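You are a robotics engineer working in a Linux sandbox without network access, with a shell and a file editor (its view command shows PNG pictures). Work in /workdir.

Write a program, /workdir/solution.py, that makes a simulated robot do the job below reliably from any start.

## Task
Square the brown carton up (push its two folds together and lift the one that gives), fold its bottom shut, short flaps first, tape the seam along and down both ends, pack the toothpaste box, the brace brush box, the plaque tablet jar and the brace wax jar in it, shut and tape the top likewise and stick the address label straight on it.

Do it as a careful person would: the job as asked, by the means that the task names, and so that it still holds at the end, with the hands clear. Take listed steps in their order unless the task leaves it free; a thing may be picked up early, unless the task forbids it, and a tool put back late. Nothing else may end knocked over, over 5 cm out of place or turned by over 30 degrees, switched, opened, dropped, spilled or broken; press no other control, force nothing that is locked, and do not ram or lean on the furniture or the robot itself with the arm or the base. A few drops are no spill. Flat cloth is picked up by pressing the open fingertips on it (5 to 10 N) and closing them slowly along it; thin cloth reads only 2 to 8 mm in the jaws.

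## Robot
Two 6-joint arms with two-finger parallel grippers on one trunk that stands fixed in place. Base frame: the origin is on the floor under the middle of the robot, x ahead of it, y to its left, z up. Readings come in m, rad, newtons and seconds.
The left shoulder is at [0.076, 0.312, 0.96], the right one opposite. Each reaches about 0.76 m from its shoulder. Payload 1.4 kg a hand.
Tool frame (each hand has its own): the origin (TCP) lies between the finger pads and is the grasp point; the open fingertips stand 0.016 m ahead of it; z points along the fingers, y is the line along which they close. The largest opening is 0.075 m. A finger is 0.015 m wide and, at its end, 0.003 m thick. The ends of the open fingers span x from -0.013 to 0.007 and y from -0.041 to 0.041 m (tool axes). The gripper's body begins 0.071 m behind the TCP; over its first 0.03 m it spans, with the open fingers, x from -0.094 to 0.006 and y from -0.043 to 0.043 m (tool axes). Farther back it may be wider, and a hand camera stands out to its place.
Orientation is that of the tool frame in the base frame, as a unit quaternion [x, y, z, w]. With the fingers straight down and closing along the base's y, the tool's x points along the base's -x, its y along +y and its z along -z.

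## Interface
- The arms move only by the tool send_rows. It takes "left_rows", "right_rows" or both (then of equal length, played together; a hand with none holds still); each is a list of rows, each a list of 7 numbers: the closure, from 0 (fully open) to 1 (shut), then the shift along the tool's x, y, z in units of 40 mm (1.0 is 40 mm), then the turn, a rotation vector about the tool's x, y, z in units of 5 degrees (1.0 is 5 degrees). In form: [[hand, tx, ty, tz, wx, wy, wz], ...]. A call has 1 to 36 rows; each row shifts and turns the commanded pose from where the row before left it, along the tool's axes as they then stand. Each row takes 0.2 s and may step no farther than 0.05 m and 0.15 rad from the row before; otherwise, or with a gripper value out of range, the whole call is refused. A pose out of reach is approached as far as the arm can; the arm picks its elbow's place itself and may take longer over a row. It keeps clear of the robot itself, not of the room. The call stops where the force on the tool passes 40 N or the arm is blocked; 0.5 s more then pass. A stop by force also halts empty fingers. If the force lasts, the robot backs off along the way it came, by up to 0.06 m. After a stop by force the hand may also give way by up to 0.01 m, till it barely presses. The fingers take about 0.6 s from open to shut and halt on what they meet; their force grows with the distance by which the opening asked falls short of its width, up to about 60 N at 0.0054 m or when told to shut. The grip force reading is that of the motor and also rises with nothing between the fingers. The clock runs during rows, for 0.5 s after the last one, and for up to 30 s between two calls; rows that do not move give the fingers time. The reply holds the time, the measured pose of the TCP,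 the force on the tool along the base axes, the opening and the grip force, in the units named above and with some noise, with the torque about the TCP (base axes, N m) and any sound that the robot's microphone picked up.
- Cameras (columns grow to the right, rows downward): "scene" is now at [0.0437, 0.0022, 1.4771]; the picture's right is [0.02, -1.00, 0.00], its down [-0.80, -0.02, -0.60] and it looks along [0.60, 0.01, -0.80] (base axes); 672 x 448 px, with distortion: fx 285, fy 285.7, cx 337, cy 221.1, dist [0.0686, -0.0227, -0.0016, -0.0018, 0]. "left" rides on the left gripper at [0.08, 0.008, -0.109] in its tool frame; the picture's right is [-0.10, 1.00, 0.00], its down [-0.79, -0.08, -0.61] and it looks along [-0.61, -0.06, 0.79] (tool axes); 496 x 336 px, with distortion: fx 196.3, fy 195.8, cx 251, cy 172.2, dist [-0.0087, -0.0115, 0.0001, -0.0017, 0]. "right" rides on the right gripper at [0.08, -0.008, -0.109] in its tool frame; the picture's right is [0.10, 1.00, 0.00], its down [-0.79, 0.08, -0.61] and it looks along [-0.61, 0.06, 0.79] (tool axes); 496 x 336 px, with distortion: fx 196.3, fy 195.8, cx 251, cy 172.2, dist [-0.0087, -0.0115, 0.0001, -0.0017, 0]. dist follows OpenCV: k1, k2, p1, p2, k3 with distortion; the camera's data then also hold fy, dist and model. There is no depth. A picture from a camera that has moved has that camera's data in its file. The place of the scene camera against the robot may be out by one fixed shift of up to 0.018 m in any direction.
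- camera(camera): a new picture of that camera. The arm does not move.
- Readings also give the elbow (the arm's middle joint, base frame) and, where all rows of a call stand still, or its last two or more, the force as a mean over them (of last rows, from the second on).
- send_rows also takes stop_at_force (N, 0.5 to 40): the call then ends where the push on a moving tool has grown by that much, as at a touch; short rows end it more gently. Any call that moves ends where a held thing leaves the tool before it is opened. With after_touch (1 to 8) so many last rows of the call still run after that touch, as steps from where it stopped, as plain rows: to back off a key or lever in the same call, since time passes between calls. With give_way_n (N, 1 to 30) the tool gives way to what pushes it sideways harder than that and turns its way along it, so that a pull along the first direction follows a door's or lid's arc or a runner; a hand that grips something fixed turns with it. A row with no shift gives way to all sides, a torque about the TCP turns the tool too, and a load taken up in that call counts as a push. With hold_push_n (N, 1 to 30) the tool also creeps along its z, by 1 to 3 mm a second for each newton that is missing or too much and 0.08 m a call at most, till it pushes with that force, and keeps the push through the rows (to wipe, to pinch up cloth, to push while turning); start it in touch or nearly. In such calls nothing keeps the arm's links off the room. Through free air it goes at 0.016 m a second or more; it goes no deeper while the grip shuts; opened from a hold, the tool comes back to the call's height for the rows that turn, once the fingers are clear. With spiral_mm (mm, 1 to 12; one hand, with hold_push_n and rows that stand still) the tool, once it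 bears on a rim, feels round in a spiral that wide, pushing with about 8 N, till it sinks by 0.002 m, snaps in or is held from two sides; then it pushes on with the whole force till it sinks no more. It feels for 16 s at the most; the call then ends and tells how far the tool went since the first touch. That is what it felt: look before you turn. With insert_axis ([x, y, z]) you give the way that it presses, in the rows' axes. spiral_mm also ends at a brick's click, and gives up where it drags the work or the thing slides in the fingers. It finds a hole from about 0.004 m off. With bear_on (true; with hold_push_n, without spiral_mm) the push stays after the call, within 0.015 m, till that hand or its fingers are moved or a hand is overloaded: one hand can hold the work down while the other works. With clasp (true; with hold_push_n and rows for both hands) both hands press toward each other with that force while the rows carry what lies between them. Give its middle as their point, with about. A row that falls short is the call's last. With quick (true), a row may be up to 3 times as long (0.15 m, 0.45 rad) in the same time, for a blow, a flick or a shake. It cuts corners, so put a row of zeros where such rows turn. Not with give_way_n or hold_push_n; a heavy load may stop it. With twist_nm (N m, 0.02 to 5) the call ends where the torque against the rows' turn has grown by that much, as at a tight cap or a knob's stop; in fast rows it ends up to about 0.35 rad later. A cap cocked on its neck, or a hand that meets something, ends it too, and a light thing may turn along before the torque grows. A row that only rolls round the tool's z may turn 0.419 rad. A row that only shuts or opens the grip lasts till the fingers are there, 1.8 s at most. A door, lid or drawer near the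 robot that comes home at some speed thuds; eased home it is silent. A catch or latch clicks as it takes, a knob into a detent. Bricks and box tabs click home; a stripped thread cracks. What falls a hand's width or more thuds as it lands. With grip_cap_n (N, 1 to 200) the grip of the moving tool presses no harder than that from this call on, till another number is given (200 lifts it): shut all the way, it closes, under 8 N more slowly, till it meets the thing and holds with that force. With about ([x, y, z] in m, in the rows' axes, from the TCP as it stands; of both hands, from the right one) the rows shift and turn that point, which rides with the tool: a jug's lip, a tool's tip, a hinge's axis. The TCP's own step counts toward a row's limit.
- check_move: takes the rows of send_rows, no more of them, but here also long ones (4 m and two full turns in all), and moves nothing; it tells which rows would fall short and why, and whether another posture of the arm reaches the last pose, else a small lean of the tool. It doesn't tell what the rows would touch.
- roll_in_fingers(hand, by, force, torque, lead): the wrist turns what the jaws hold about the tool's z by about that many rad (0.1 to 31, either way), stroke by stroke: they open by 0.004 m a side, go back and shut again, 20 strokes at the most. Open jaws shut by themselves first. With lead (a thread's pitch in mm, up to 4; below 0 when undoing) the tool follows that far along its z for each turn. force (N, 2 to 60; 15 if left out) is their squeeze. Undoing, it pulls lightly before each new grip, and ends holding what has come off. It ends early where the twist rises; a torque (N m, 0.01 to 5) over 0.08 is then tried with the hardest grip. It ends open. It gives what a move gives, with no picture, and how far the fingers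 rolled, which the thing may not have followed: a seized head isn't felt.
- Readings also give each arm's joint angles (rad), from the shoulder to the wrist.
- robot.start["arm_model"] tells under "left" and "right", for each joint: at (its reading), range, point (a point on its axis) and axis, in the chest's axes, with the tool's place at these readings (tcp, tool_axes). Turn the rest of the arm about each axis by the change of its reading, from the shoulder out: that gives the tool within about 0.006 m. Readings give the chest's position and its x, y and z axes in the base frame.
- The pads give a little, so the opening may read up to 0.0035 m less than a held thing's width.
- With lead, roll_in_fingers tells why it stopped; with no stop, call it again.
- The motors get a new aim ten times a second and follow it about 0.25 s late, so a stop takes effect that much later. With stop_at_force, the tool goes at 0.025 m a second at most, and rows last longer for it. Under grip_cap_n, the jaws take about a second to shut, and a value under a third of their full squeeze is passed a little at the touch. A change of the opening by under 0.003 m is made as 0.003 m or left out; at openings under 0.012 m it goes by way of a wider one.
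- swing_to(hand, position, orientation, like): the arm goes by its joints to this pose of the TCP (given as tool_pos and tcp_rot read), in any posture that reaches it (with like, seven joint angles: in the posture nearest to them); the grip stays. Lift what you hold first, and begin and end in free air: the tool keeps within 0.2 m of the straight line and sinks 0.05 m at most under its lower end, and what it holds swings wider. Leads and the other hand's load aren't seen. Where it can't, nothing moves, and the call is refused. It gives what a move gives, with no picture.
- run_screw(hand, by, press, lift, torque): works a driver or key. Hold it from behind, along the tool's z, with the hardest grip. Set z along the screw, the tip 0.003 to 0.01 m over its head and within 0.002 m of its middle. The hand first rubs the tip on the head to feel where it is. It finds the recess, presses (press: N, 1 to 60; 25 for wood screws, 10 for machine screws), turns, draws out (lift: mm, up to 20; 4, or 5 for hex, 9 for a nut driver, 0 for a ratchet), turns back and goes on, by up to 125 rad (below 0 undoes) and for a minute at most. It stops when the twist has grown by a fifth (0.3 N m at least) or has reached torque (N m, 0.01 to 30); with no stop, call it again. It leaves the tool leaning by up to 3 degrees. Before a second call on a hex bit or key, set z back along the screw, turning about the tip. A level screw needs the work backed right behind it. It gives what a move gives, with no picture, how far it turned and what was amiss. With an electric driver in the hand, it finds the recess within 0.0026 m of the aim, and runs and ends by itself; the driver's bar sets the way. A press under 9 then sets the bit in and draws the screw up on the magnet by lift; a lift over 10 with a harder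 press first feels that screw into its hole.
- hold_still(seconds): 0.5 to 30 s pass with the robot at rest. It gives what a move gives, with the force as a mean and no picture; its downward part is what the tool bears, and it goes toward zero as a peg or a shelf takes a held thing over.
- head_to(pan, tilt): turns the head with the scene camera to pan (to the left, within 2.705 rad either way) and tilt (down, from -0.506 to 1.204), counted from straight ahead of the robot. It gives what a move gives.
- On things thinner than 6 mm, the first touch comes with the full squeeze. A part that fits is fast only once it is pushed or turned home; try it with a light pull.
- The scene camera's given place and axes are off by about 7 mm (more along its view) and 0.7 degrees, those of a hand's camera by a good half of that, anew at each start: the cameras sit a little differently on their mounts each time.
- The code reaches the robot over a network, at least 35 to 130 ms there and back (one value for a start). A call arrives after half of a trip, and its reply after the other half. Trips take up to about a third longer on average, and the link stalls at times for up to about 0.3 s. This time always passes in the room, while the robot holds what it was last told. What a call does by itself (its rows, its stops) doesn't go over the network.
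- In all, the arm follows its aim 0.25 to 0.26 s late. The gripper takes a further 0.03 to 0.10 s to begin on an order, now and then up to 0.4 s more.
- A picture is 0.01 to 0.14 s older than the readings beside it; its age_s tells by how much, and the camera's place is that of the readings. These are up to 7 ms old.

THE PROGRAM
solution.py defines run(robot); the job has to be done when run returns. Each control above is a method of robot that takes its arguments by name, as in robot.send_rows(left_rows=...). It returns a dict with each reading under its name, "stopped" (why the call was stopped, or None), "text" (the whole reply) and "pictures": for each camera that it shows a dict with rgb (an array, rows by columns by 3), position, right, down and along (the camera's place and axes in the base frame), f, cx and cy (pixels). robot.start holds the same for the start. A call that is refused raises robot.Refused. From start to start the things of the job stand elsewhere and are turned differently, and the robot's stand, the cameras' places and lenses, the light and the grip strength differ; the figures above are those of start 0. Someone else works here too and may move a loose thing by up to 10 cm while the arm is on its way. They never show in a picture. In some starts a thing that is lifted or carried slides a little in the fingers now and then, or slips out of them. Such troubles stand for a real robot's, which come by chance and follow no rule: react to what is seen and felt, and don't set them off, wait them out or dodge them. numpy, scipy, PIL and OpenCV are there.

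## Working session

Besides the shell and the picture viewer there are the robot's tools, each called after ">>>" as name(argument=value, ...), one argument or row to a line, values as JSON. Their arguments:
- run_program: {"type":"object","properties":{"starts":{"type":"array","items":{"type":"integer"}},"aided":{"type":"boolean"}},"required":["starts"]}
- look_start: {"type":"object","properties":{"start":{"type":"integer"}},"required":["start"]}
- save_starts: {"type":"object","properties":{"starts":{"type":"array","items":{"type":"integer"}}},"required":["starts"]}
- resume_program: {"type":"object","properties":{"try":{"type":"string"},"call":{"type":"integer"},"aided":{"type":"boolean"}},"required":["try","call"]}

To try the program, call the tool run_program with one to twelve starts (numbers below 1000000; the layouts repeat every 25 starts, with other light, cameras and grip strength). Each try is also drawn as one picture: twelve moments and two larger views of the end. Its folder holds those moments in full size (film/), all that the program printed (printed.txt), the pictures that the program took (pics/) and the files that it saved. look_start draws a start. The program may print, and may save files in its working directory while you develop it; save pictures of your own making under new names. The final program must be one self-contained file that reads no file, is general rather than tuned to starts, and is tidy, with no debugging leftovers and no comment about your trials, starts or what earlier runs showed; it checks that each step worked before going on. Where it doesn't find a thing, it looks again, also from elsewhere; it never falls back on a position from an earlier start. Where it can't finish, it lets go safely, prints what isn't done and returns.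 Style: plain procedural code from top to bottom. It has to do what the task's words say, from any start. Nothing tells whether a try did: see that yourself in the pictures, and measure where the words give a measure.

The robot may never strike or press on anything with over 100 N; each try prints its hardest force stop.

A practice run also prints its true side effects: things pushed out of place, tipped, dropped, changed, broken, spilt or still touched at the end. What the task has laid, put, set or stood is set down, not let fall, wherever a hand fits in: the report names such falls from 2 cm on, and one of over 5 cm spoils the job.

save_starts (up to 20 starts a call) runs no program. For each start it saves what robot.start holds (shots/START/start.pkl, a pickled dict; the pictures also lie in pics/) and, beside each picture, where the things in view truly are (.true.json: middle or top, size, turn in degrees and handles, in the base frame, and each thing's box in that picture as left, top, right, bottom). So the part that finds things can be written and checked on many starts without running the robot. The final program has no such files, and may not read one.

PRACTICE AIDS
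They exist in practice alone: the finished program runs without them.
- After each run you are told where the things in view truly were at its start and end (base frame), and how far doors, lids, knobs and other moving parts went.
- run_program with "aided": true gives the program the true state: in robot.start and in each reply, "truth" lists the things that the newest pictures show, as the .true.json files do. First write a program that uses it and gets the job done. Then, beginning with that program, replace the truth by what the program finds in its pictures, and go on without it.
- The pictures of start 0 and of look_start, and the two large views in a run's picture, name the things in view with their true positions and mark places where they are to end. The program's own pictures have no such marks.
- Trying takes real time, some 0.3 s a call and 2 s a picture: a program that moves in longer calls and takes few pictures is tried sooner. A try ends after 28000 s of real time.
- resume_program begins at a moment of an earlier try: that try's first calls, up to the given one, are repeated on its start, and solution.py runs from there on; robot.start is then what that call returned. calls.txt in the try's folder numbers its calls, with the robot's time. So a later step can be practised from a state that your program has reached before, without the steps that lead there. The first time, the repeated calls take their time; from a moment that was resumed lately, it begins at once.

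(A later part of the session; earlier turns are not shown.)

```bash
cd /workdir; sed -n 1,420p dev/job.py
```

```text
def within(box, v, u, height):
    """A point given by its place over the carton's footprint and its height over the table."""
    return box.c + rz(box.yaw) @ V(v, u, height)


def relative(box, point):
    return (point - box.c) @ rz(box.yaw)


def outside(points, box, half=(0.0735, 0.1035)):
    """How far points lie from a rectangle on the table, by default the footprint of the standing carton."""
    return np.linalg.norm(np.maximum(abs(relative(box, points))[..., :2] - half, 0), axis=-1)


# ---------------------------------------------------------------- finding the carton, and calibrating on it

def sample(view, points):
    """Log colours at these points of the room."""
    uv = pixels(view, points).astype(np.float32)
    colours = cv2.remap(view.log, uv.reshape(-1, uv.shape[-2], 2), None, cv2.INTER_LINEAR)
    return colours.reshape(*uv.shape[:-1], 3)


def faces(box):
    """Points spread over the carton's panels."""
    quads, shares = carton_quads(box), np.linspace(0.08, 0.92, 4)
    return np.concatenate([quads[:, 0] + a * (quads[:, 1] - quads[:, 0]) + b * (quads[:, 3] - quads[:, 0])
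                           for a in shares for b in shares])


def unevenness(view, points):
    """How far the colours at these points are from being one and the same brown, or tape."""
    colours = sample(view, points)
    warmth = colours[..., 0] - colours[..., 2]
    middle = np.median(warmth, axis=-1)
    off = warmth - middle[..., None]
    return np.where(S.taped & (off > 0.28), 0, np.minimum(abs(off), 0.1)).mean(-1) + (abs(middle - 0.65) > 0.35)


def likely_places(view, box, reach, turn):
    """Places around the expected one at which the carton's outline would hold the most even brown."""
    steps = np.arange(-reach, reach + 0.001, 0.012)
    shifts = np.array([V(x, y, 0) for x in steps for y in steps])
    points, ranked = faces(box) - box.c, []
    for yaw in np.arange(-turn, turn + 1, 5):
        uneven = unevenness(view, box.c + shifts[:, None] + points @ rz(yaw).T)
        ranked.append((uneven.min(), *shifts[uneven.argmin(), :2], yaw))
    return [changed(box, np.r_[t[1:], np.zeros(5)]) for t in sorted(ranked)[:4]]


def expect(box, place=0.012, yaw=4.0, skew=2.0, flaps=3.0):
    """Follow the carton anew from this guess, with these doubts."""
    S.box = S.guess = box
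    follow(np.r_[place, place, yaw, skew, np.broadcast_to(flaps, 4)])


def accept(result):
    believe(result)
    S.box = changed(S.guess, S.x[N:])


def find_carton(*guesses, reach=0.12, turn=20, **doubts):
    """With the arms out of the way, search the scene picture for the carton in any of the guessed states."""
    rest()
    view, results = look("scene"), []
    for box in [box for guess in guesses for box in [guess] + likely_places(view, guess, reach, turn)]:
        expect(box, **doubts)
        result = sight(view, shape_of(box))
        view.p, view.R = camera_pose("scene", view.picture, result.x)
        results.append((result.score - 800 * unevenness(view, faces(changed(box, result.x[N:]))), result, box))
    _, result, box = max(results, key=lambda entry: entry[0]); say("  scene", [f"{e[0]:.0f}/{e[1].score:.0f}" for e in results], f"{result.share:.2f}")
    require(result.share > 0.3, "the carton is not to be seen")
    expect(box, **doubts)
    accept(result)
    S.view = develop("scene", view.picture)
    return S.box


def glance(side, view=None):
    """Improve what is known of the carton and of this arm from its camera. Tells whether the carton was there."""
    result = sight(view or look(side), shape_of(S.guess))
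    there = result.count * result.share > 7
    if there:
        accept(result)
    return there


def facing(target, R, distance):
    """The pose from which a hand's camera has the target just above its fingertips."""
    return target - distance * unit(R @ V(-0.36, 0, 1)) - R @ V(0.08, 0, -0.109), R, JAWS


def correct(measure, measured, doubt):
    """A Kalman step for a direct measurement."""
    H = np.array([(measure(S.x + step) - measure(S.x)) / 1e-4 for step in 1e-4 * np.eye(len(S.x))]).T
    gain = np.linalg.solve(H @ S.P @ H.T + doubt ** 2 * np.eye(len(H)), H @ S.P).T
    believe(SimpleNamespace(x=S.x + gain @ (measured - measure(S.x)), P=S.P - gain @ H @ S.P))


def calibrate_mount(side, views):
    """Place a hand's camera by its open fingertips, the only dark things that all its views share."""
    def expected(x):
        (offset, mount), x = S.mount[side], x[FIRST[side]:]
        corners = np.array([V(0.005, y, TIP) for y in (-0.039, 0.039)])
        return pixels(views[0], corners, (offset + x[9:12], turned(x[12:15]) @ mount)).ravel()

    light, found = np.max([view.rgb[..., 0] for view in views], axis=0).astype(np.float32), []
    for u, v in np.rint(expected(S.x)).astype(int).reshape(2, 2):
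        patch = cv2.resize(light[v - 18:v + 22, u - 22:u + 22], None, fx=4, fy=4, interpolation=cv2.INTER_CUBIC)
        dark = patch < (np.percentile(patch, 4) + np.percentile(patch[:40], 30)) / 2
        labels = cv2.connectedComponents(dark.astype(np.uint8))[1]
        rows, columns = np.nonzero(labels == np.bincount(labels[-8:][dark[-8:]], minlength=2).argmax())
        top = rows < rows.min() + 5
        found += [u - 22 + (columns[top].mean() - 1.5) / 4, v - 18 + (rows.min() - 2) / 4]
    error = found - expected(S.x)
    if abs(error).max() < 17 and abs(error[1] - error[3]) < 3.5:
        correct(expected, V(*found), 0.7)


def calibrate():
    """Find the flat carton, then learn each arm's joint offsets from three views of it."""
    S.x, S.P = np.zeros(N), np.diag(DOUBT ** 2)
    box = find_carton(S.box, reach=0.2, turn=30, skew=0.2, flaps=0.3)
    S.tint["scene"] = np.median(sample(S.view, faces(box)), axis=0)
    for side, s in MIRROR.items():
        views = []
        for azimuth, tilt, roll in ((40, 22, 0), (65, 30, 75), (45, 25, -65)):
            swing(**{side: facing(within(box, 0, -0.07, 0), lean(azimuth * s, tilt, roll * s), 0.32)}, wait=1)
            views.append(look(side))
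        rest(side)
        calibrate_mount(side, views)
        require(sum(glance(side, view) for view in views) > 1, "the carton was not to be seen from the hand")
        S.tint[side] = np.median([np.median(sample(view, faces(S.box)[::2]), axis=0) for view in views], axis=0)
    box = S.box
    require(size(find_carton(box, skew=0.2, flaps=0.3).c - box.c) < 0.008, "the carton has moved")


# ---------------------------------------------------------------- finding the other things by their colours

# Each test takes red over green, green over blue and lightness, all as logarithms and relative to the carton.
COLOURS = {
    "red": lambda a, b, light: (a > 0.42) & (b < 0.12),
    "orange": lambda a, b, light: (a > 0.1) & (a < 0.5) & (b > 0.25),
    "purple": lambda a, b, light: (a > -0.1) & (b < -0.6),
    "green": lambda a, b, light: (a < -0.42) & (b > -0.22),
    "blue": lambda a, b, light: (a < -0.27) & (b < -0.48) & (b < 0.6 * a - 0.1),
    "dark": lambda a, b, light: (b < -0.25) & (a > -0.5) & (light < -0.25),
    "white": lambda a, b, light: (b < -0.15) & (light > 0.25),
    "not wood": lambda a, b, light: b < -0.15,
}
CELL = 0.0015


def coloured(view, colour, points):
    c = sample(view, points) - S.tint[view.name]
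    return COLOURS[colour](c[..., 0] - c[..., 1], c[..., 1] - c[..., 2], c.mean(-1)) & (c.mean(-1) > -2.5)


def colour_map(view, colour, height, middle, half):
    """Where a level square shows the colour, with x along the columns, and the place of its first cell."""
    xs, ys = middle[:2, None] + np.arange(-half, half, CELL)
    points = np.stack(np.broadcast_arrays(xs, ys[:, None], TABLE + height), -1)
    return coloured(view, colour, points).astype(np.uint8), points[0, 0, :2]


def morphed(mask, operation, width):
    return cv2.morphologyEx(mask, operation, cv2.getStructuringElement(cv2.MORPH_ELLIPSE, (int(width / CELL) | 1,) * 2))


def patch(view, colour, height, sides, near, reach, join=0.005, yaw=0):
    """The patch of a colour, this high over the table and near a place and yaw, whose sides are most like those given."""
    mask, origin = colour_map(view, colour, height, near, reach + sides[0])
    for operation, width in ((cv2.MORPH_OPEN, 0.004), (cv2.MORPH_CLOSE, join), (cv2.MORPH_OPEN, min(sides[1] / 4, 0.018))):
        mask = morphed(mask, operation, width)
        contours = cv2.findContours(mask, cv2.RETR_EXTERNAL, cv2.CHAIN_APPROX_NONE)[0]
        cv2.drawContours(mask, contours, -1, 1, cv2.FILLED)
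    found = []
    for contour in contours:
        corners = cv2.boxPoints(cv2.minAreaRect(contour)) * CELL + origin
        short, long = sorted(corners[[0, 2]] - corners[1], key=size)
        misfit = max(abs(size(long) - sides[0]), abs(size(short) - sides[1])) / (0.012 + 0.12 * sides[0])
        if misfit < 1 and size(corners.mean(0) - near[:2]) < reach:
            found.append(SimpleNamespace(c=on_table(corners.mean(0)), yaw=yaw + wrap(heading(long) - yaw, 180), misfit=misfit))
    return min(found, key=lambda thing: thing.misfit, default=None)


def see_gun(view, near, reach):
    """The lying gun, by the middle of its handle. Its yaw points from the handle to the roller."""
    return patch(view, "red", 0.029, (0.133, 0.03), near.c, reach, yaw=near.yaw)


def survey():
    """Note where the tray, the gun, the label feeder and the table's front edge are."""
    view, c = look("scene"), S.box.c
    S.tray = patch(view, "not wood", 0.008, (0.282, 0.172), c + 0.24 * Y, 0.2)
    S.gun = see_gun(view, SimpleNamespace(c=c - 0.33 * Y, yaw=0), 0.3)
    S.feeder = patch(view, "dark", 0.0375, (0.16, 0.155), c - 0.48 * Y, 0.25, join=0.012)
    require(S.tray and S.gun and S.feeder, "the tray, the tape gun and the label feeder are not all to be seen")
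    line = on_table(S.tray.c) - np.arange(0.15, 0.3, CELL)[:, None] * X
    S.front = line[coloured(view, "not wood", line).argmax(), 0]


def plan():
    """Choose where the carton is squared up, where it is stood and packed, and where its long flaps are folded and taped."""
    S.spot = on_table(V(max(0.39, S.tray.c[0] - 0.1), S.tray.c[1] - 0.245))
    S.stand = on_table(V(max(0.42, S.tray.c[0] - 0.11), min(S.spot[1], 0.03)))
    S.bench = carton(V(min(S.tray.c[0] + 0.045, 0.465), min(S.tray.c[1] - 0.25, 0.02)), 54, 90)


# ---------------------------------------------------------------- the tape gun

# Places in the gun's axes, from the middle of its handle: x toward the roller, y toward the roll, z up as it lies.
ROLLER, HUB, WEIGHT = V(0.233, -0.032, 0), V(0.122, 0.03, 0), V(0.112, 0.016, -0.004)
GRASPS = {"plain": (V(0.007, 0, -0.002), rot(Y, -20) @ DOWN), "reversed": (V(0.047, 0, -0.002), rot(Y, -20) @ DOWN @ rz(180))}


def lying(gun, lift=0.0):
    """The place of the roller and the axes of a gun on the table."""
    return gun.c + rz(gun.yaw) @ ROLLER + (0.029 + lift) * Z, rz(gun.yaw)


def holding(roller, G, force=(0, 0, 0), carried=1.0, grasp=None):
    """The way point at which the held gun has this roller place and these axes, and pushes with a force."""
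    offset, R = grasp or S.grasp
    loads = (4 * carried * Z, roller + G @ (WEIGHT - ROLLER)), (V(*force), roller)
    return loaded("right", roller + G @ (offset - ROLLER), G @ R, *loads)


def held_gun():
    (p, R), (offset, turn) = pose("right"), S.grasp
    return p + R @ turn.T @ (ROLLER - offset), R @ turn.T


def take_gun(way):
    """Grip the handle of the lying gun and lift it."""
    def over(lift):
        return (*holding(*lying(S.gun, lift), carried=0), 0.055)

    S.grasp = GRASPS[way]
    for _ in range(4):
        swing(right=over(0.1), wait=1)
        gun = see_gun(look("right"), S.gun, 0.15)
        if gun and size(gun.c - S.gun.c) < 0.02:
            break
        if not gun:
            rest()
            gun = see_gun(look("scene"), S.gun, 0.4)
        require(gun, "the tape gun is not to be seen")
        S.gun = gun
    S.gun = gun
    S.home = S.home or gun
    go(right=[over(0.05), over(0)], step=0.015)
    grip("right", 0, thing="gun")
    require(0.017 < opening("right") < 0.026, "the tape gun's handle was missed")
    S.pivot["right"] = S.grasp[1].T @ (ROLLER - S.grasp[0])
    go(right=holding(*lying(gun, 0.015)), step=0.01)
    go(right=[holding(*lying(gun, 0.08)), aloft(gun)], step=0.025)


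def aloft(place):
    """The gun flat above a place, higher than the label feeder and a little away from the carton."""
    roller, G = lying(place, 0.1)
    return holding(roller - 0.04 * Y, G)


def lay_gun(place):
    swing(right=aloft(place))
    go(right=[holding(*lying(place, lift)) for lift in (0.08, 0.012)], step=0.03)
    go(right=holding(*lying(place, -0.002), carried=0), step=0.005)
    S.gun, S.pivot["right"] = place, TIP * Z
    grip("right", 0.055, wait=2)
    go(right=(aim("right")[0] + 0.1 * Z, None))


def put_gun_back():
    take_gun("plain")
    lay_gun(S.home)
    rest()
    require(see_gun(look("scene"), S.home, 0.025), "the tape gun is not back in its place")


def parking_place():
    """A free place where the gun lies across the arm, so that the wrist can take it in either grasp."""
    def beside(c, half):
        return outside(points, SimpleNamespace(c=c, yaw=0), half)

    discs = np.array([V(-0.065, 0, 0), V(0, 0, 0), V(0.06, 0, 0), HUB, V(0.19, -0.01, 0), ROLLER])
    radii, ranked = V(0.05, 0.04, 0.035, 0.058, 0.03, 0.02), []
    for x in np.arange(0.25, 0.59, 0.015):
        for y in np.arange(-0.52, -0.2, 0.015):
            for across in (67, 76, 85, 94, 103):
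                gun = SimpleNamespace(c=on_table(V(x, y)), yaw=heading(V(x - 0.06, y + 0.3)) + across)
                points = gun.c + discs @ rz(gun.yaw).T
                gaps = np.min([beside(S.bench.c, 0) - 0.127, beside(S.bench.c - 0.05 * X, (0.12, 0.105)),
                               beside(S.feeder.c - 0.01 * X, (0.075, 0.064)), S.tray.c[0] + 0.19 - points[:, 0]], axis=0)
                margin = min((gaps - radii).min(), points[3, 0] - S.front - 0.05, 0.035)
                ranked.append((margin - 0.0004 * abs(across - 85) - 0.01 * size(points[3] - S.gun.c), gun))
    for _, gun in sorted(ranked, key=lambda entry: -entry[0]):
        if min(room("right", *holding(*lying(gun, lift), grasp=grasp)) for grasp in GRASPS.values() for lift in (0, 0.1)) > 5:
            return gun
    raise Trouble("there is no room to turn the tape gun")


# ---------------------------------------------------------------- squaring the carton up

def slide(points, goals, turns, force):
    """Press both shut hands on the carton at two points and slide them to two goals."""
    swing(**{s: at(s, points[s] + 0.09 * Z, turns[s], gap=0) for s in SIDES})
    go(**{s: at(s, points[s] + 0.02 * Z, turns[s]) for s in SIDES})
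    go(**{s: [at(s, points[s] - 0.002 * Z, turns[s]), at(s, points[s], turns[s], -force * Z)] for s in SIDES}, step=0.005)
    lag = {s: np.zeros(3) for s in SIDES}
    for share in (0.34, 0.67, 1, 1, 1):
        wanted = goals(share)
        go(**{s: at(s, wanted[s] + lag[s], turns[s], -force * Z) for s in SIDES}, step=0.01)
        errors = {s: (wanted[s] - tips(s)) * V(1, 1, 0) for s in SIDES}
        lag = {s: lag[s] + 0.8 * errors[s] for s in SIDES}
        if share == 1 and max(map(size, errors.values())) < 0.004:
            break
    go(**{s: at(s, tips(s), turns[s], -force / 2 * Z) for s in SIDES}, step=0.012)
    go(**{s: at(s, tips(s) + 0.06 * Z, turns[s]) for s in SIDES}, step=0.02)


def drag(box, c, yaw, spots, turns, force):
    """Slide the carton to a place and yaw by pressing on two spots of it."""
    def goals(share):
        moved = carton(box.c + share * (c - box.c), box.yaw + share * (yaw - box.yaw), box.skew)
        return {s: within(moved, *spots[s]) for s in SIDES}
    slide(goals(0), goals, turns, force)
    box.c, box.yaw = on_table(c), yaw


def make_room():
    """Bring the gun and the flat carton apart, so that a hand fits at each fold."""
    S.gun = see_gun(look("scene"), S.gun, 0.2) or S.gun
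    behind = S.spot[0] + 0.13 - (S.gun.c + rz(S.gun.yaw) @ HUB)[0]
    beside = S.gun.c[1] + 0.066 * abs(sin(S.gun.yaw)) - (S.spot[1] - 0.335)
    if behind > 0.012 or beside > 0.008:
        take_gun("plain")
        lay_gun(SimpleNamespace(c=on_table(V(S.gun.c[0] + max(behind, 0), min(S.gun.c[1], S.spot[1] - 0.335))), yaw=0))
    for _ in range(3):
        box = find_carton(S.box, skew=0.2, flaps=0.3)
        if size(box.c - S.spot) < 0.015 and abs(box.yaw) < 6:
            return
        drag(box, S.spot, 0, {"left": (0, 0.04, 0.01), "right": (0, -0.17, 0.012)},
             {"left": lean(-45, 15), "right": lean(20, 15)}, 4)
    box = find_carton(S.box, skew=0.2, flaps=0.3)
    require(size(box.c - S.spot) < 0.03 and abs(box.yaw) < 12, "the flat carton does not slide")


# Angle of the lifted wall, push toward the left fold, push down, and the hand's tilt.
RAISING = ((26, 14, 0, 19.5), (32, 11, 0, 19.5), (45, 8, 0, 19.5), (58, 6, 0, 23), (70, 5, 0, 27), (80, 4.5, 0, 31),
           (90, 4.5, 3, 31), (97, 4.5, 9, 31))
OVERBENDING = ((105, 3, 8.5, 31), (115, 1, 7.5, 31), (125, 0, 6.5, 31), (133, 0, 6, 31), (139, 0, 6, 31))


def square_up():
    """The left hand stops the left fold. The right one pushes the right fold toward it, lifts it and overbends it."""
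    if S.box.skew > 165:
        make_room()
    box, opened = S.box, 180 - S.box.skew
    G, x = rz(box.yaw), -0.035
    RL, RR = G @ lean(-90, 26, -90), G @ lean(90, 19.5, 90)
    start = V(x, -0.242, 0)

    def stop(push, down=18):
        return at("left", within(box, x, 0.111, 0.002), RL, G @ V(0, -push, -down))

    def arc(angle, push, down=0, tilt=19.5, clear=0.0):
        risen = V(0, WIDTH * (1 - cos(angle)), WIDTH * sin(angle) - 0.005)
        force = push * unit(V(0, WIDTH + LENGTH, 0) - risen) - down * Z
        return at("right", within(box, *(start + risen + V(0, -clear, clear))), G @ lean(90, tilt, 90), G @ force, 0.015)

    def fold():
        return relative(box, tips("right")) - start

    swing(left=at("left", within(box, x, 0.114, 0.07), RL, gap=0), right=arc(opened, 0, clear=0.06), wait=1)
    require(glance("left") and size(S.box.c - box.c) < 0.012, "the carton has moved")
    go(left=at("left", within(box, x, 0.112, 0.018), RL), right=arc(opened, 0, clear=0.022), step=0.02)
    go(left=[at("left", within(box, x, 0.111, 0.002), RL, 4 * RL[:, 2]), stop(0)], step=0.005)
    if opened < 15:
        go(right=at("right", within(box, x, -0.266, 0.002), RR, 3 * RR[:, 2]), step=0.005)
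        start[2] = relative(box, tips("right"))[2]; tr("table", mm(relative(box, tips("left"))), mm(relative(box, tips("right"))))
        go(right=at("right", within(box, x, -0.238, start[2] - 0.002), RR, G @ V(0, 3, -3)), step=0.005)
        start[1] = relative(box, tips("left"))[1] - 0.353
        go(left=stop(4), right=arc(2, 7, 2), step=0.005)
        start[1] += fold()[1]; tr("2", mm(relative(box, tips("left"))), mm(relative(box, tips("right"))))
        go(left=stop(5), right=arc(8, 7), step=0.005)
        go(left=stop(12), right=arc(10, 18), step=0.01, turn=2.3); tr("10", mm(fold()))
        require(fold()[1] < 0.025, "the finger slipped off the carton's fold")
        go(right=arc(20, 17), step=0.006, turn=2.3); tr("20", mm(fold()))
        require(fold()[1] < 0.035, "the finger slipped off the carton's fold")
    go(left=[stop(7)] * 3 + [stop(4, 14)], right=[arc(*stage) for stage in RAISING if stage[0] > opened], step=0.01, turn=2.3); tr("97", mm(fold()))
    go(left=[at("left", within(box, x, 0.135, 0.04), RL), at("left", within(box, x, 0.25, 0.12), RL),
             at("left", within(box, x, 0.33, 0.2), G @ lean(-90, 10, -90))], step=0.03); tr("free", mm(fold()))
    go(right=[arc(*stage) for stage in OVERBENDING], step=0.01); tr("139", mm(fold()))
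    bent = 180 - np.degrees(np.arcsin(min((fold()[2] + 0.005) / WIDTH, 1)))
    slid = fold()[1] - WIDTH * (1 - cos(bent))
    start[1] += slid
    go(right=[arc(angle, 0, 1, 31) for angle in (130, 120, 110, 100)] + [arc(95, 0, 0, 35, clear=0.04)], step=0.015)
    box = recheck(variant(c=within(box, 0, slid + 0.005, 0), skew=max(235 - bent, 99)), skew=6); say("  felt", round(bent), mm(slid))
    require(box.skew < 106, "the carton did not stay square")


def pinching(slant, pitch):
    """Jaws that close across a level flap from the front left, then pitched down toward the far side."""
    return rot(Y, pitch) @ lean(-slant, 90, 90)


def stand_up():
    """Pinch the uppermost near flap of the lying carton and swing the carton onto its far end."""
    if not S.box.lying:
        return
    box, yaw, lower = S.box, 10, S.box.lower
    G, spot = rz(box.yaw), V(-0.095, 0.01, 0)
    roof, R = carton_quads(box)[0].mean(0), rz(box.yaw) @ pinching(47, 30)
    middle, goal = roof - 0.0718 * Z, S.stand
    foot = HINGE[0] + (BOARD if lower else FLAP[0])
```

```bash
cd /workdir; sed -n 420,800p dev/job.py
```

```text
    def swung(share, clear=0.012, over=0):
        c, B = middle + share * (goal - middle), rz(box.yaw + share * (yaw - box.yaw))
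        c[2] = TABLE + foot * sin(90 * share) + 0.0735 * cos(90 * share) + clear
        return at("left", c + B @ rot(Y, 90 * share) @ (spot + 0.0718 * Z), B @ pinching(47, max(30, 90 * share + over)))

    swing(left=at("left", roof + G @ (spot + V(-0.05, 0.02, 0.06)), R, gap=0.056), wait=1)
    require(glance("left") and size(S.box.c - box.c) < 0.012, "the carton has moved")
    go(left=[at("left", roof + G @ (spot + shift), R) for shift in (V(-0.04, 0.015, -0.008), V(0, 0, -0.008))], step=0.015)
    go(left=at("left", roof + G @ (spot + V(0.004, 0, 0.012)), R, gap=0.015), step=0.005)
    grip("left", 0, cap=20, thing="carton"); tr("pinched", opening("left"))
    go(left=[swung(share) for share in (0.1, 0.2, 0.33, 0.5)] + [swung(share, 0.02, 8) for share in (0.65, 0.8, 1)], step=0.015, turn=5.7); tr("hang")
    go(left=swung(1, -0.002), step=0.005, turn=2.3); tr("down")
    grip("left", 0.05)
    p, R = aim("left")
    go(left=(p - 0.07 * R[:, 2], R), step=0.02)
    recheck(carton(goal, yaw, box.skew + 4 * (not lower), lower=lower), reach=0.06, skew=4)


def variant(**changes):
    return SimpleNamespace(**{**vars(S.box), **changes})


def best_angle(views, box, flap):
    """The carton with one flap at whichever of its usual angles fits all the views best."""
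    def merit(rival):
        expect(rival, place=0.005, yaw=2, skew=1, flaps=5)
        return sum(sight(view, shape_of(rival)).score for view in views)

    angles = [box.upper[flap]] + [angle for angle in (0, 27, 52, 88) if abs(angle - box.upper[flap]) > 12]
    return max((changed(box, np.r_[np.zeros(4), (angle - box.upper[flap]) * np.eye(4)[flap]]) for angle in angles), key=merit)


def recheck(guess, *doubtful, reach=0.05, **doubts):
    """Find the opened carton in the scene picture, look at it from both hands, and read the doubtful flaps' angles."""
    box = find_carton(guess, reach=reach, **doubts)
    views = [S.view]
    for side, s in MIRROR.items():
        swing(**{side: facing(within(box, 0, 0, 0.12), lean(50 * s, 25), 0.33)}, wait=1)
        views.append(look(side))
    rest()
    if doubtful:
        for flap in doubtful:
            box = best_angle(views, box, flap)
        expect(box, flaps=5)
    require(all(glance(view.name, view) for view in views[not doubtful:]), "the carton has moved")
    return S.box


# ---------------------------------------------------------------- folding the flaps

FAR, LEFT, NEAR, RIGHT = range(4)
LEVER = 0.054


def crease(box, flap):
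    """The middle of a flap's crease, on the inner face, and the directions out of the carton and along the crease."""
    a, b = carton_quads(box)[3 * flap + 1, :2]
    out = np.cross(unit(b - a), Z)
    return (a + b) / 2 - out * BOARD / 2, out, unit(b - a)


def leading(R, out, angle, gap):
    """From between the fingertips to the edge that touches a flap at this angle: the outer pad's, if the jaws are open."""
    x, y, _ = np.clip(5 * (out * cos(angle) + Z * sin(angle)) @ R, -1, 1)
    return R @ V(-0.0015 - 0.0065 * x, np.sign(out @ R[:, 1]) * gap / 2 if gap else -0.003 * y, 0)


def on_flap(side, flap, R, angle, reach, push=0.0, clear=0.0, inward=0.0, lift=0.0, gap=0.0, lead=0.0):
    """Fingertips on a flap's outer face, this far from the crease, pushing across it and level inward, and leading it by an angle.

    Short flaps are pushed toward the long diagonal, which squares a skewed carton instead of collapsing it.
    """
    c, out, along = crease(S.box, flap)
    c = c + flap % 2 * np.interp(S.box.skew, [90, 97, 100, 120], [0, 0.008, 0.022, 0.028]) * along
    normal, radial = out * cos(angle + lead) + Z * sin(angle + lead), Z * cos(angle + lead) - out * sin(angle + lead)
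    point = c + reach * radial + (BOARD + clear) * normal - leading(R, out, angle, gap) + lift * Z
    line = unit((S.box.c - c) * V(1, 1, 0))
    return at(side, point, R, (push * cos(angle) + inward) * line - push * sin(angle) * Z, gap)


def felt(side, flap, near):
    """The angle of the flap that this hand's tips lie on, and how far from the crease they lie."""
    c, out, _ = crease(S.box, flap)
    d = tips(side) + leading(pose(side)[1], out, near, S.gap[side]) - c
    d = V(d[2], -d @ out)
    return wrap(heading(d) - 80) + 80 + np.degrees(np.arcsin(min(BOARD / size(d), 1))), size(d)


def toward(flap, tilt, roll=0):
    """A hand that leans in over a flap from outside."""
    return lean(S.box.yaw + 90 * flap + 180, tilt, roll)


def break_crease(side, flap, R, gap, push, brace):
    """Bend a fresh crease with a pad, pushing harder as long as it resists. brace(force) is the other hand's way point."""
    other, angle, reach, most = SIDES[side == "left"], max(S.box.upper[flap], 0), LEVER, push + 6
    go(**{side: on_flap(side, flap, R, angle, reach, gap=gap), other: brace(0)}, step=0.005)
    for _ in range(10):
        force = push * np.interp(angle, [25, 55], [1, 0.7])
        go(**{side: on_flap(side, flap, R, angle, reach, force, gap=gap, lead=12), other: brace(force * cos(angle + 18))}, step=0.005)
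        before, (angle, lever) = angle, felt(side, flap, angle); tr(f"bend {flap} {force:.1f} {angle:.0f}:{lever*1000:.0f}", mm(relative(S.box, tips(side))), mm(relative(S.box, tips(other))))
        require(0.033 < lever < 0.074, "the finger slipped on a flap")
        if angle > 58:
            return
        reach = np.clip(reach + 0.6 * (LEVER - lever), LEVER - 0.008, LEVER + 0.012)
        if angle < before + 8:
            push = min(push + 1.5, most)
    require(angle > 45, "a flap does not fold")


def break_short_creases():
    """Bend one short flap after the other with the pads of open jaws, while the other hand backs the carton."""
    flaps, G = {"left": LEFT, "right": RIGHT}, rz(S.box.yaw)
    turns = {s: G @ rot(Y, -25) @ G.T @ toward(flaps[s], 12, 90 * MIRROR[s]) for s in SIDES}

    def astride(side, angle, reach, **how):
        return on_flap(side, flaps[side], turns[side], angle, reach, gap=0.055, **how)

    left, right = S.box.upper[[LEFT, RIGHT]]
    if min(left, right) > 17:
        return
    swing(**{s: astride(s, 0, 0.057, clear=0.02, lift=0.05) for s in SIDES})
    if right < 17:
        go(right=astride("right", 0, 0.057, clear=0.018), left=astride("left", 0, 0.026, clear=0.018), step=0.02)
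        break_crease("right", RIGHT, turns["right"], 0.055, 6, lambda force: astride("left", 0, 0.026, inward=force))
        go(right=[astride("right", 50, 0.055), astride("right", 35, 0.05, clear=0.004)],
           left=[astride("left", 0, 0.026), astride("left", 0, 0.035, clear=0.01)], step=0.01)
    go(right=astride("right", 35, 0.024, clear=0.006), left=astride("left", 0, 0.057, clear=0.01), step=0.01)
    break_crease("left", LEFT, turns["left"], 0.055, 6, lambda force: astride("right", 35, 0.024, inward=force))
    go(left=[astride("left", 45, 0.055), astride("left", 30, 0.057, clear=0.01), astride("left", 30, 0.057, clear=0.01, lift=0.05)],
       right=[astride("right", 35, 0.024), astride("right", 30, 0.04, clear=0.01), astride("right", 30, 0.057, clear=0.01, lift=0.05)], step=0.012); tr("broken")
    box = recheck(variant(upper=V(0, 28, 0, 26), skew=min(S.box.skew, 95)), LEFT, RIGHT, flaps=(3, 8, 3, 8))
    require(min(box.upper[[LEFT, RIGHT]]) > 15, "the short flaps do not bend")


def fold_short_flaps():
    """Overbend both short flaps together so that they rest level."""
    flaps = {"left": LEFT, "right": RIGHT}

    def way(side, angle, **how):
        tilt = np.interp(angle, [55, 90, 115, 135, 150, 168], [50, 40, 35, 28, 21, 15])
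        return on_flap(side, flaps[side], toward(flaps[side], tilt), angle, 0.048, **how)

    break_short_creases(); mark("broken")
    swing(**{s: way(s, 28, clear=0.02, lift=0.05) for s in SIDES})
    go(**{s: way(s, 28, clear=0.015) for s in SIDES}, step=0.02)
    go(**{s: [way(s, 35)] + [way(s, angle, push=3) for angle in (55, 70, 85, 100, 120)] for s in SIDES}, step=0.006); tr("120", [round(felt(s, flaps[s], 120)[0]) for s in SIDES])
    go(**{s: [way(s, 135, push=4), way(s, 150, push=5), way(s, 168, push=6)] for s in SIDES}, step=0.004); tr("168", [round(felt(s, flaps[s], 160)[0]) for s in SIDES])
    go(**{s: [way(s, angle) for angle in (155, 140, 120, 100, 80)] + [way(s, 70, clear=0.015, lift=0.07)] for s in SIDES}, step=0.01)
    box = recheck(variant(upper=V(0, 87, 0, 87), skew=93), LEFT, RIGHT, flaps=(4, 8, 4, 8))
    require(min(box.upper[[LEFT, RIGHT]]) > 80, "the short flaps do not stay down")


def turn_carton():
    """Carry the standing carton by its near flap to where it is taped."""
    box, c, yaw = S.box, S.bench.c, S.bench.yaw

    def way(share, lift=0.0, gap=None):
        moved = changed(box, np.r_[share * (c - box.c)[:2], share * (yaw - box.yaw), np.zeros(5)])
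        middle, out, along = crease(moved, NEAR)
        return at("left", middle + out * BOARD / 2 - 0.01 * along + (0.042 + lift) * Z, rz(moved.yaw) @ pinching(45, 90), gap=gap)

    swing(left=way(0, 0.07, 0.05), wait=1)
    require(glance("left") and size(S.box.c - box.c) < 0.012, "the carton has moved")
    go(left=way(0), step=0.015)
    grip("left", 0.015)
    grip("left", 0, cap=25, thing="carton")
    go(left=[way(share, 0.003) for share in (0.25, 0.5, 0.75, 1)], step=0.012, turn=4)
    go(left=way(1, -0.001), step=0.005)
    grip("left", 0.045, wait=3)
    go(left=way(1, 0.07), step=0.02)
    box = recheck(variant(c=c, yaw=yaw))
    require(size(box.c - c) < 0.025 and abs(box.yaw - yaw) < 8, "the carton did not come along")


def along_seam(tilt):
    """The left hand leaning in over the carton's left end, with its jaws across the seam."""
    return lean(S.box.yaw - 90, tilt)


def over_far_flap(outward):
    """The left hand along the far flap, leaning away from the right one."""
    return rot(rz(S.box.yaw) @ Y, outward) @ along_seam(30)


def fold_near_flap():
    """The right hand folds the near flap while the shut left one backs the carton low on the far flap."""
    R = toward(NEAR, 28, -90)

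    def near(angle, reach, **how):
        return on_flap("right", NEAR, R, angle, reach, gap=0.035, **how)

    def back(**how):
        return on_flap("left", FAR, over_far_flap(33), 0, 0.026, **how)

    if S.box.upper[NEAR] > 38:
        return
    swing(left=back(clear=0.025, lift=0.08), right=near(0, LEVER, clear=0.018, lift=0.05))
    go(left=back(clear=0.018), right=near(0, LEVER, clear=0.015), step=0.02)
    break_crease("right", NEAR, R, 0.035, 8, lambda force: back(inward=force))
    go(right=[near(78, 0.05, push=6), near(90, 0.046, push=10)], left=[back(), back(clear=0.01)], step=0.005); tr("near down", np.round(felt("right", NEAR, 90), 3))
    go(right=[near(70, 0.046, clear=0.005), near(50, 0.052, clear=0.01), near(50, 0.052, clear=0.02, lift=0.05)],
       left=[back(clear=0.02), back(clear=0.025, lift=0.08)], step=0.01)
    box = recheck(variant(upper=V(0, 88, 52, 88)), NEAR, flaps=(4, 3, 8, 3))
    require(box.upper[NEAR] > 38, "the near flap does not stay folded")


def fold_far_flap():
    """The right hand's open jaws hold the near flap, the short flaps and the carton down; the left hand folds the far flap."""
    R = toward(NEAR, 35, -90)

    def far(angle, reach, **how):
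        return on_flap("left", FAR, over_far_flap(12), angle, reach, gap=0.04, **how)

    def hold(lift=0.0, away=0.0, down=0.0, inward=0.0):
        c, out, _ = crease(S.box, NEAR)
        point = c + (0.01 + away - 0.025 * cos(35)) * out + (0.004 + lift - 0.025 * sin(35)) * Z
        return at("right", point, R, -inward * out - down * Z, gap=0.05)

    if S.box.upper[FAR] > 38:
        return
    swing(left=far(0, 0.057, clear=0.018, lift=0.05), right=hold(0.09, 0.013))
    go(left=far(0, 0.057, clear=0.015), right=hold(0.05, 0.008), step=0.02)
    go(right=[hold(0.02, 0.007, 3), hold(0.003, 0.003, 10), hold(down=14)], step=0.005); tr("cradle", mm(relative(S.box, tips("right"))))
    require(tips("right")[2] < crease(S.box, NEAR)[0][2], "the near flap does not go down")
    break_crease("left", FAR, over_far_flap(12), 0.04, 8, lambda force: hold(down=14, inward=max(force - 4, 0)))
    go(left=[far(78, 0.048, push=6), far(90, 0.042, push=11)], right=hold(down=12), step=0.005); tr("far down", np.round(felt("left", FAR, 90), 3))
    go(left=[far(70, 0.04, clear=0.005), far(50, 0.05, clear=0.01), far(50, 0.05, clear=0.02, lift=0.05)],
       right=[hold(0.01, 0, 5), hold(0.04, 0.008), hold(0.09, 0.023)], step=0.01)
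    box = recheck(variant(upper=V(50, 88, 52, 88)), FAR, flaps=(10, 3, 6, 3))
    require(min(box.upper[[FAR, NEAR]]) > 35, "the long flaps do not stay folded")


# ---------------------------------------------------------------- taping

END, TAIL = LENGTH / 2 + BOARD + 0.012, (0.043, 0.048)


def on_top(v, u, height=0.0):
    """A point over the shut long flaps."""
    return within(S.box, v, u, crease(S.box, FAR)[0][2] - TABLE + BOARD + height)


def rolling(u, height, pitch, along=0.0, down=0.0, v=0.0):
    """The upright gun with its roller's axle at this place by the seam and its handle pitched forward."""
    G = rz(S.box.yaw)
    axes = G @ rot(X, -pitch) @ np.array([[0, 0, -1], [0, -1, 0], [-1, 0, 0]])
    return holding(on_top(v, u, height), axes, G @ V(0, along, -down))


def aside():
    """The upright gun beside the carton, where it can be turned over."""
    return rolling(-0.16, TABLE + 0.19 - on_top(0, 0)[2], 0, v=-0.11)


def straddle(height, down=0.0, back=0.0):
    """The left hand's open jaws on both long flaps, pushing down and back toward the right end."""
    return at("left", on_top(0, 0.065, height), along_seam(35), rz(S.box.yaw) @ V(0, -back, -down), 0.07)


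def steady(height, down=0.0, v=0.05):
    """The shut left hand on the far flap, out of the gun's way."""
    return at("left", on_top(v, 0.02, height), lean(-82, 60, -30), -down * Z, 0)


def rips():
    """How often the tape has been heard to come off its roll, as it does while it is being laid."""
    return S.heard.count("rip")


def shut_long_flaps():
    """Bring the upright gun before the right end, then press both long flaps down with the left hand."""
    swing(right=aside())
    go(right=[rolling(-0.16, -0.01, 0, v=-0.04), rolling(-END - 0.02, -TAIL[0], -8)], step=0.03)
    swing(left=straddle(0.1), wait=1)
    require(glance("left"), "the carton has moved")
    go(left=straddle(0.04), step=0.015)
    go(left=[straddle(0.025, 2), straddle(0.012, 8), straddle(0, 16)], step=0.005); tr("straddle", mm(relative(S.box, tips("left") - on_top(0, 0) + S.box.c)))


def tape_first_end(push):
    """Roll up the right end, hop over its edge and roll on to the middle. Tells whether the tape came along."""
    go(right=[rolling(-END + 0.003, -TAIL[0], -8), rolling(-END, -TAIL[0], -8, push)], left=[straddle(0, 16), straddle(0, 16, push - 3)], step=0.004); tr("press", *where())
    go(right=[rolling(-END, -0.02, -8, push, -0.5), rolling(-END, -0.012, -8, push - 1)], step=0.004); tr("up", *where())
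    before = rips()
    go(right=[rolling(-END - 0.003, -0.011, -8), rolling(-END - 0.003, 0.006, -5), rolling(-END + 0.006, 0.02, -3)], left=straddle(0, 16), step=0.005)
    for u in (-0.089, -0.076):
        go(right=[rolling(u, 0.02, 0), rolling(u, 0.008, 0), rolling(u, 0.01, 0, 0, push)], step=0.004); tr("land", *where())
        if held_gun()[0][2] > on_top(0, 0)[2] - 0.003:
            break
        go(right=[rolling(-END - 0.003, 0.006, -5), rolling(-END + 0.006, 0.025, -3)], step=0.005)
    go(right=rolling(-0.015, 0.01, 0, 0.5, push), step=0.006); tr("mid", *where())
    if rips() > before + 1:
        return True
    go(right=[rolling(-0.015, 0.03, 0), rolling(-END - 0.015, 0.03, -5), rolling(-END - 0.015, -TAIL[0], -8)], step=0.012)


def tape_seam():
    """From the middle on the tape holds the flaps, so the left hand moves aside."""
    go(left=[straddle(0.004, 8), straddle(0.008), straddle(0.05)], step=0.008)
    go(left=[at("left", on_top(0.08, 0.1, 0.06), along_seam(45), gap=0), steady(0.05, v=0.12)])
    go(right=[rolling(0.03, 0.01, 15, 0, 7), rolling(0.08, 0.01, 45, 0, 7)], step=0.006, turn=3); tr("late", *where())
    go(left=[steady(0.03), steady(0.01)], step=0.015)
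    go(left=[steady(0), steady(0, 19)], step=0.005); tr("hold", mm(relative(S.box, tips("left") - on_top(0, 0) + S.box.c)))


def tape_second_end(push):
    """Roll to the edge, hop over it and roll down the left end. Tells whether the tape came along."""
    go(right=rolling(0.098, 0.01, 52, 0.3, push), step=0.004); tr("end", *where())
    top, before = (held_gun()[0] - on_top(0, 0))[2] - 0.012, rips()
    go(right=[rolling(0.1, top + 0.014, 52), rolling(END + 0.006, top + 0.008, 52), rolling(END + 0.006, top - 0.009, 52)], step=0.004); tr("edge", *where())
    go(right=[rolling(END, top - 0.009, 52, -1), rolling(END, top - 0.011, 52, 2 - push), rolling(END, top - 0.014, 52, -push, 0.5),
              rolling(END, -TAIL[1], 52, -push, 0.5)], step=0.004); tr("down", *where())
    if rips() > before:
        return True
    go(right=[rolling(END + 0.012, -TAIL[1], 52), rolling(END + 0.012, 0.03, 52), rolling(0.075, 0.03, 52)], step=0.012)
    go(right=[rolling(0.075, 0.01, 52), rolling(0.075, 0.01, 52, 0, push)], step=0.004)


def cut_tape():
    """Pitch the gun back till its blade cuts the tape, and take both hands off."""
    for pitch in (42, 32, 22):
        before = len(S.heard)
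        go(right=rolling(END + 0.0004 * (45 - pitch), 0.002 - TAIL[1], pitch, -3), step=0.004, turn=2); tr("cut", pitch, *where())
        if S.heard[before:][-1:] == ["snap"]:
            break
    go(right=[rolling(END + 0.012, 0.002 - TAIL[1], pitch), rolling(END + 0.025, 0.002 - TAIL[1], 40)], step=0.01); tr("off", *where())
    go(left=[steady(0.003, 6), steady(0.008), steady(0.06, v=0.09)], step=0.008)
    rest("left")
    go(right=[rolling(END + 0.03, 0.06, 30), rolling(0, 0.08, 10), aside()], step=0.03)


def tape():
    """One strip up the right end, along the seam and down the left end, while the left hand holds the carton."""
    if min(room("right", *holding(*lying(S.gun, lift), grasp=GRASPS["reversed"])) for lift in (0, 0.1)) < 2 or abs(S.gun.yaw) < 30:
        take_gun("plain")
        lay_gun(parking_place()); say("park", mm(S.gun.c), round(S.gun.yaw))
    take_gun("reversed")
    shut_long_flaps()
    S.heard = []
    require(any(tape_first_end(push) for push in (7, 8.5, 10)), "the tape does not stick")
    tape_seam()
    down = any(tape_second_end(push) for push in (7, 8.5))
    cut_tape()
    lay_gun(S.gun)
    S.taped = True
    find_carton(variant(upper=np.full(4, 90.0)), reach=0.04, flaps=1)
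    seam = np.array([on_top(v, u) for v in (-0.008, 0.008) for u in np.linspace(-0.09, 0.09, 19)]); say("  seam", coloured(S.view, "orange", seam).mean())
    require(down and coloured(S.view, "orange", seam).mean() > 0.9, "the tape does not hold")


# ---------------------------------------------------------------- turning the carton over

def bring_round(c, yaw):
    """Turn and slide the shut carton by two corners of its top."""
    for _ in range(4):
        box = S.box
        if size(box.c - c) < 0.015 and abs(box.yaw - yaw) < 5:
            return
        height = on_top(0, 0)[2] - TABLE
        drag(box, c, yaw, {"left": (0.045, 0.075, height), "right": (-0.045, -0.075, height)}, {"left": lean(-45, 30), "right": lean(40, 30)}, 3)
        find_carton(box, reach=0.06, turn=30, flaps=1)
    raise Trouble("the carton does not slide round")


def tumble():
    """Clasp the upturned carton by its ends, off its middle, so that it swings onto its far side when lifted."""
    if S.box.lying:
        return
    bring_round(S.bench.c, 0)
    box = S.box
    G, offset, start = rz(box.yaw), 0.042, 0.116

    def clasp(*stages):
        return {side: [at(side, within(box, v, -s * (LENGTH / 2 + BOARD + clear), height),
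                          G @ rot(Y, roll) @ lean(72 * s, 83, 90 * s), s * force * G[:, 1], 0)
                       for v, height, clear, force, roll in stages] for side, s in MIRROR.items()}

    swing(**clasp((-offset, 0.2, 0.05, 0, 0)))
    go(**clasp((-offset, start + 0.03, 0.03, 0, 0), (-offset, start, 0.02, 0, 0)), step=0.02)
```

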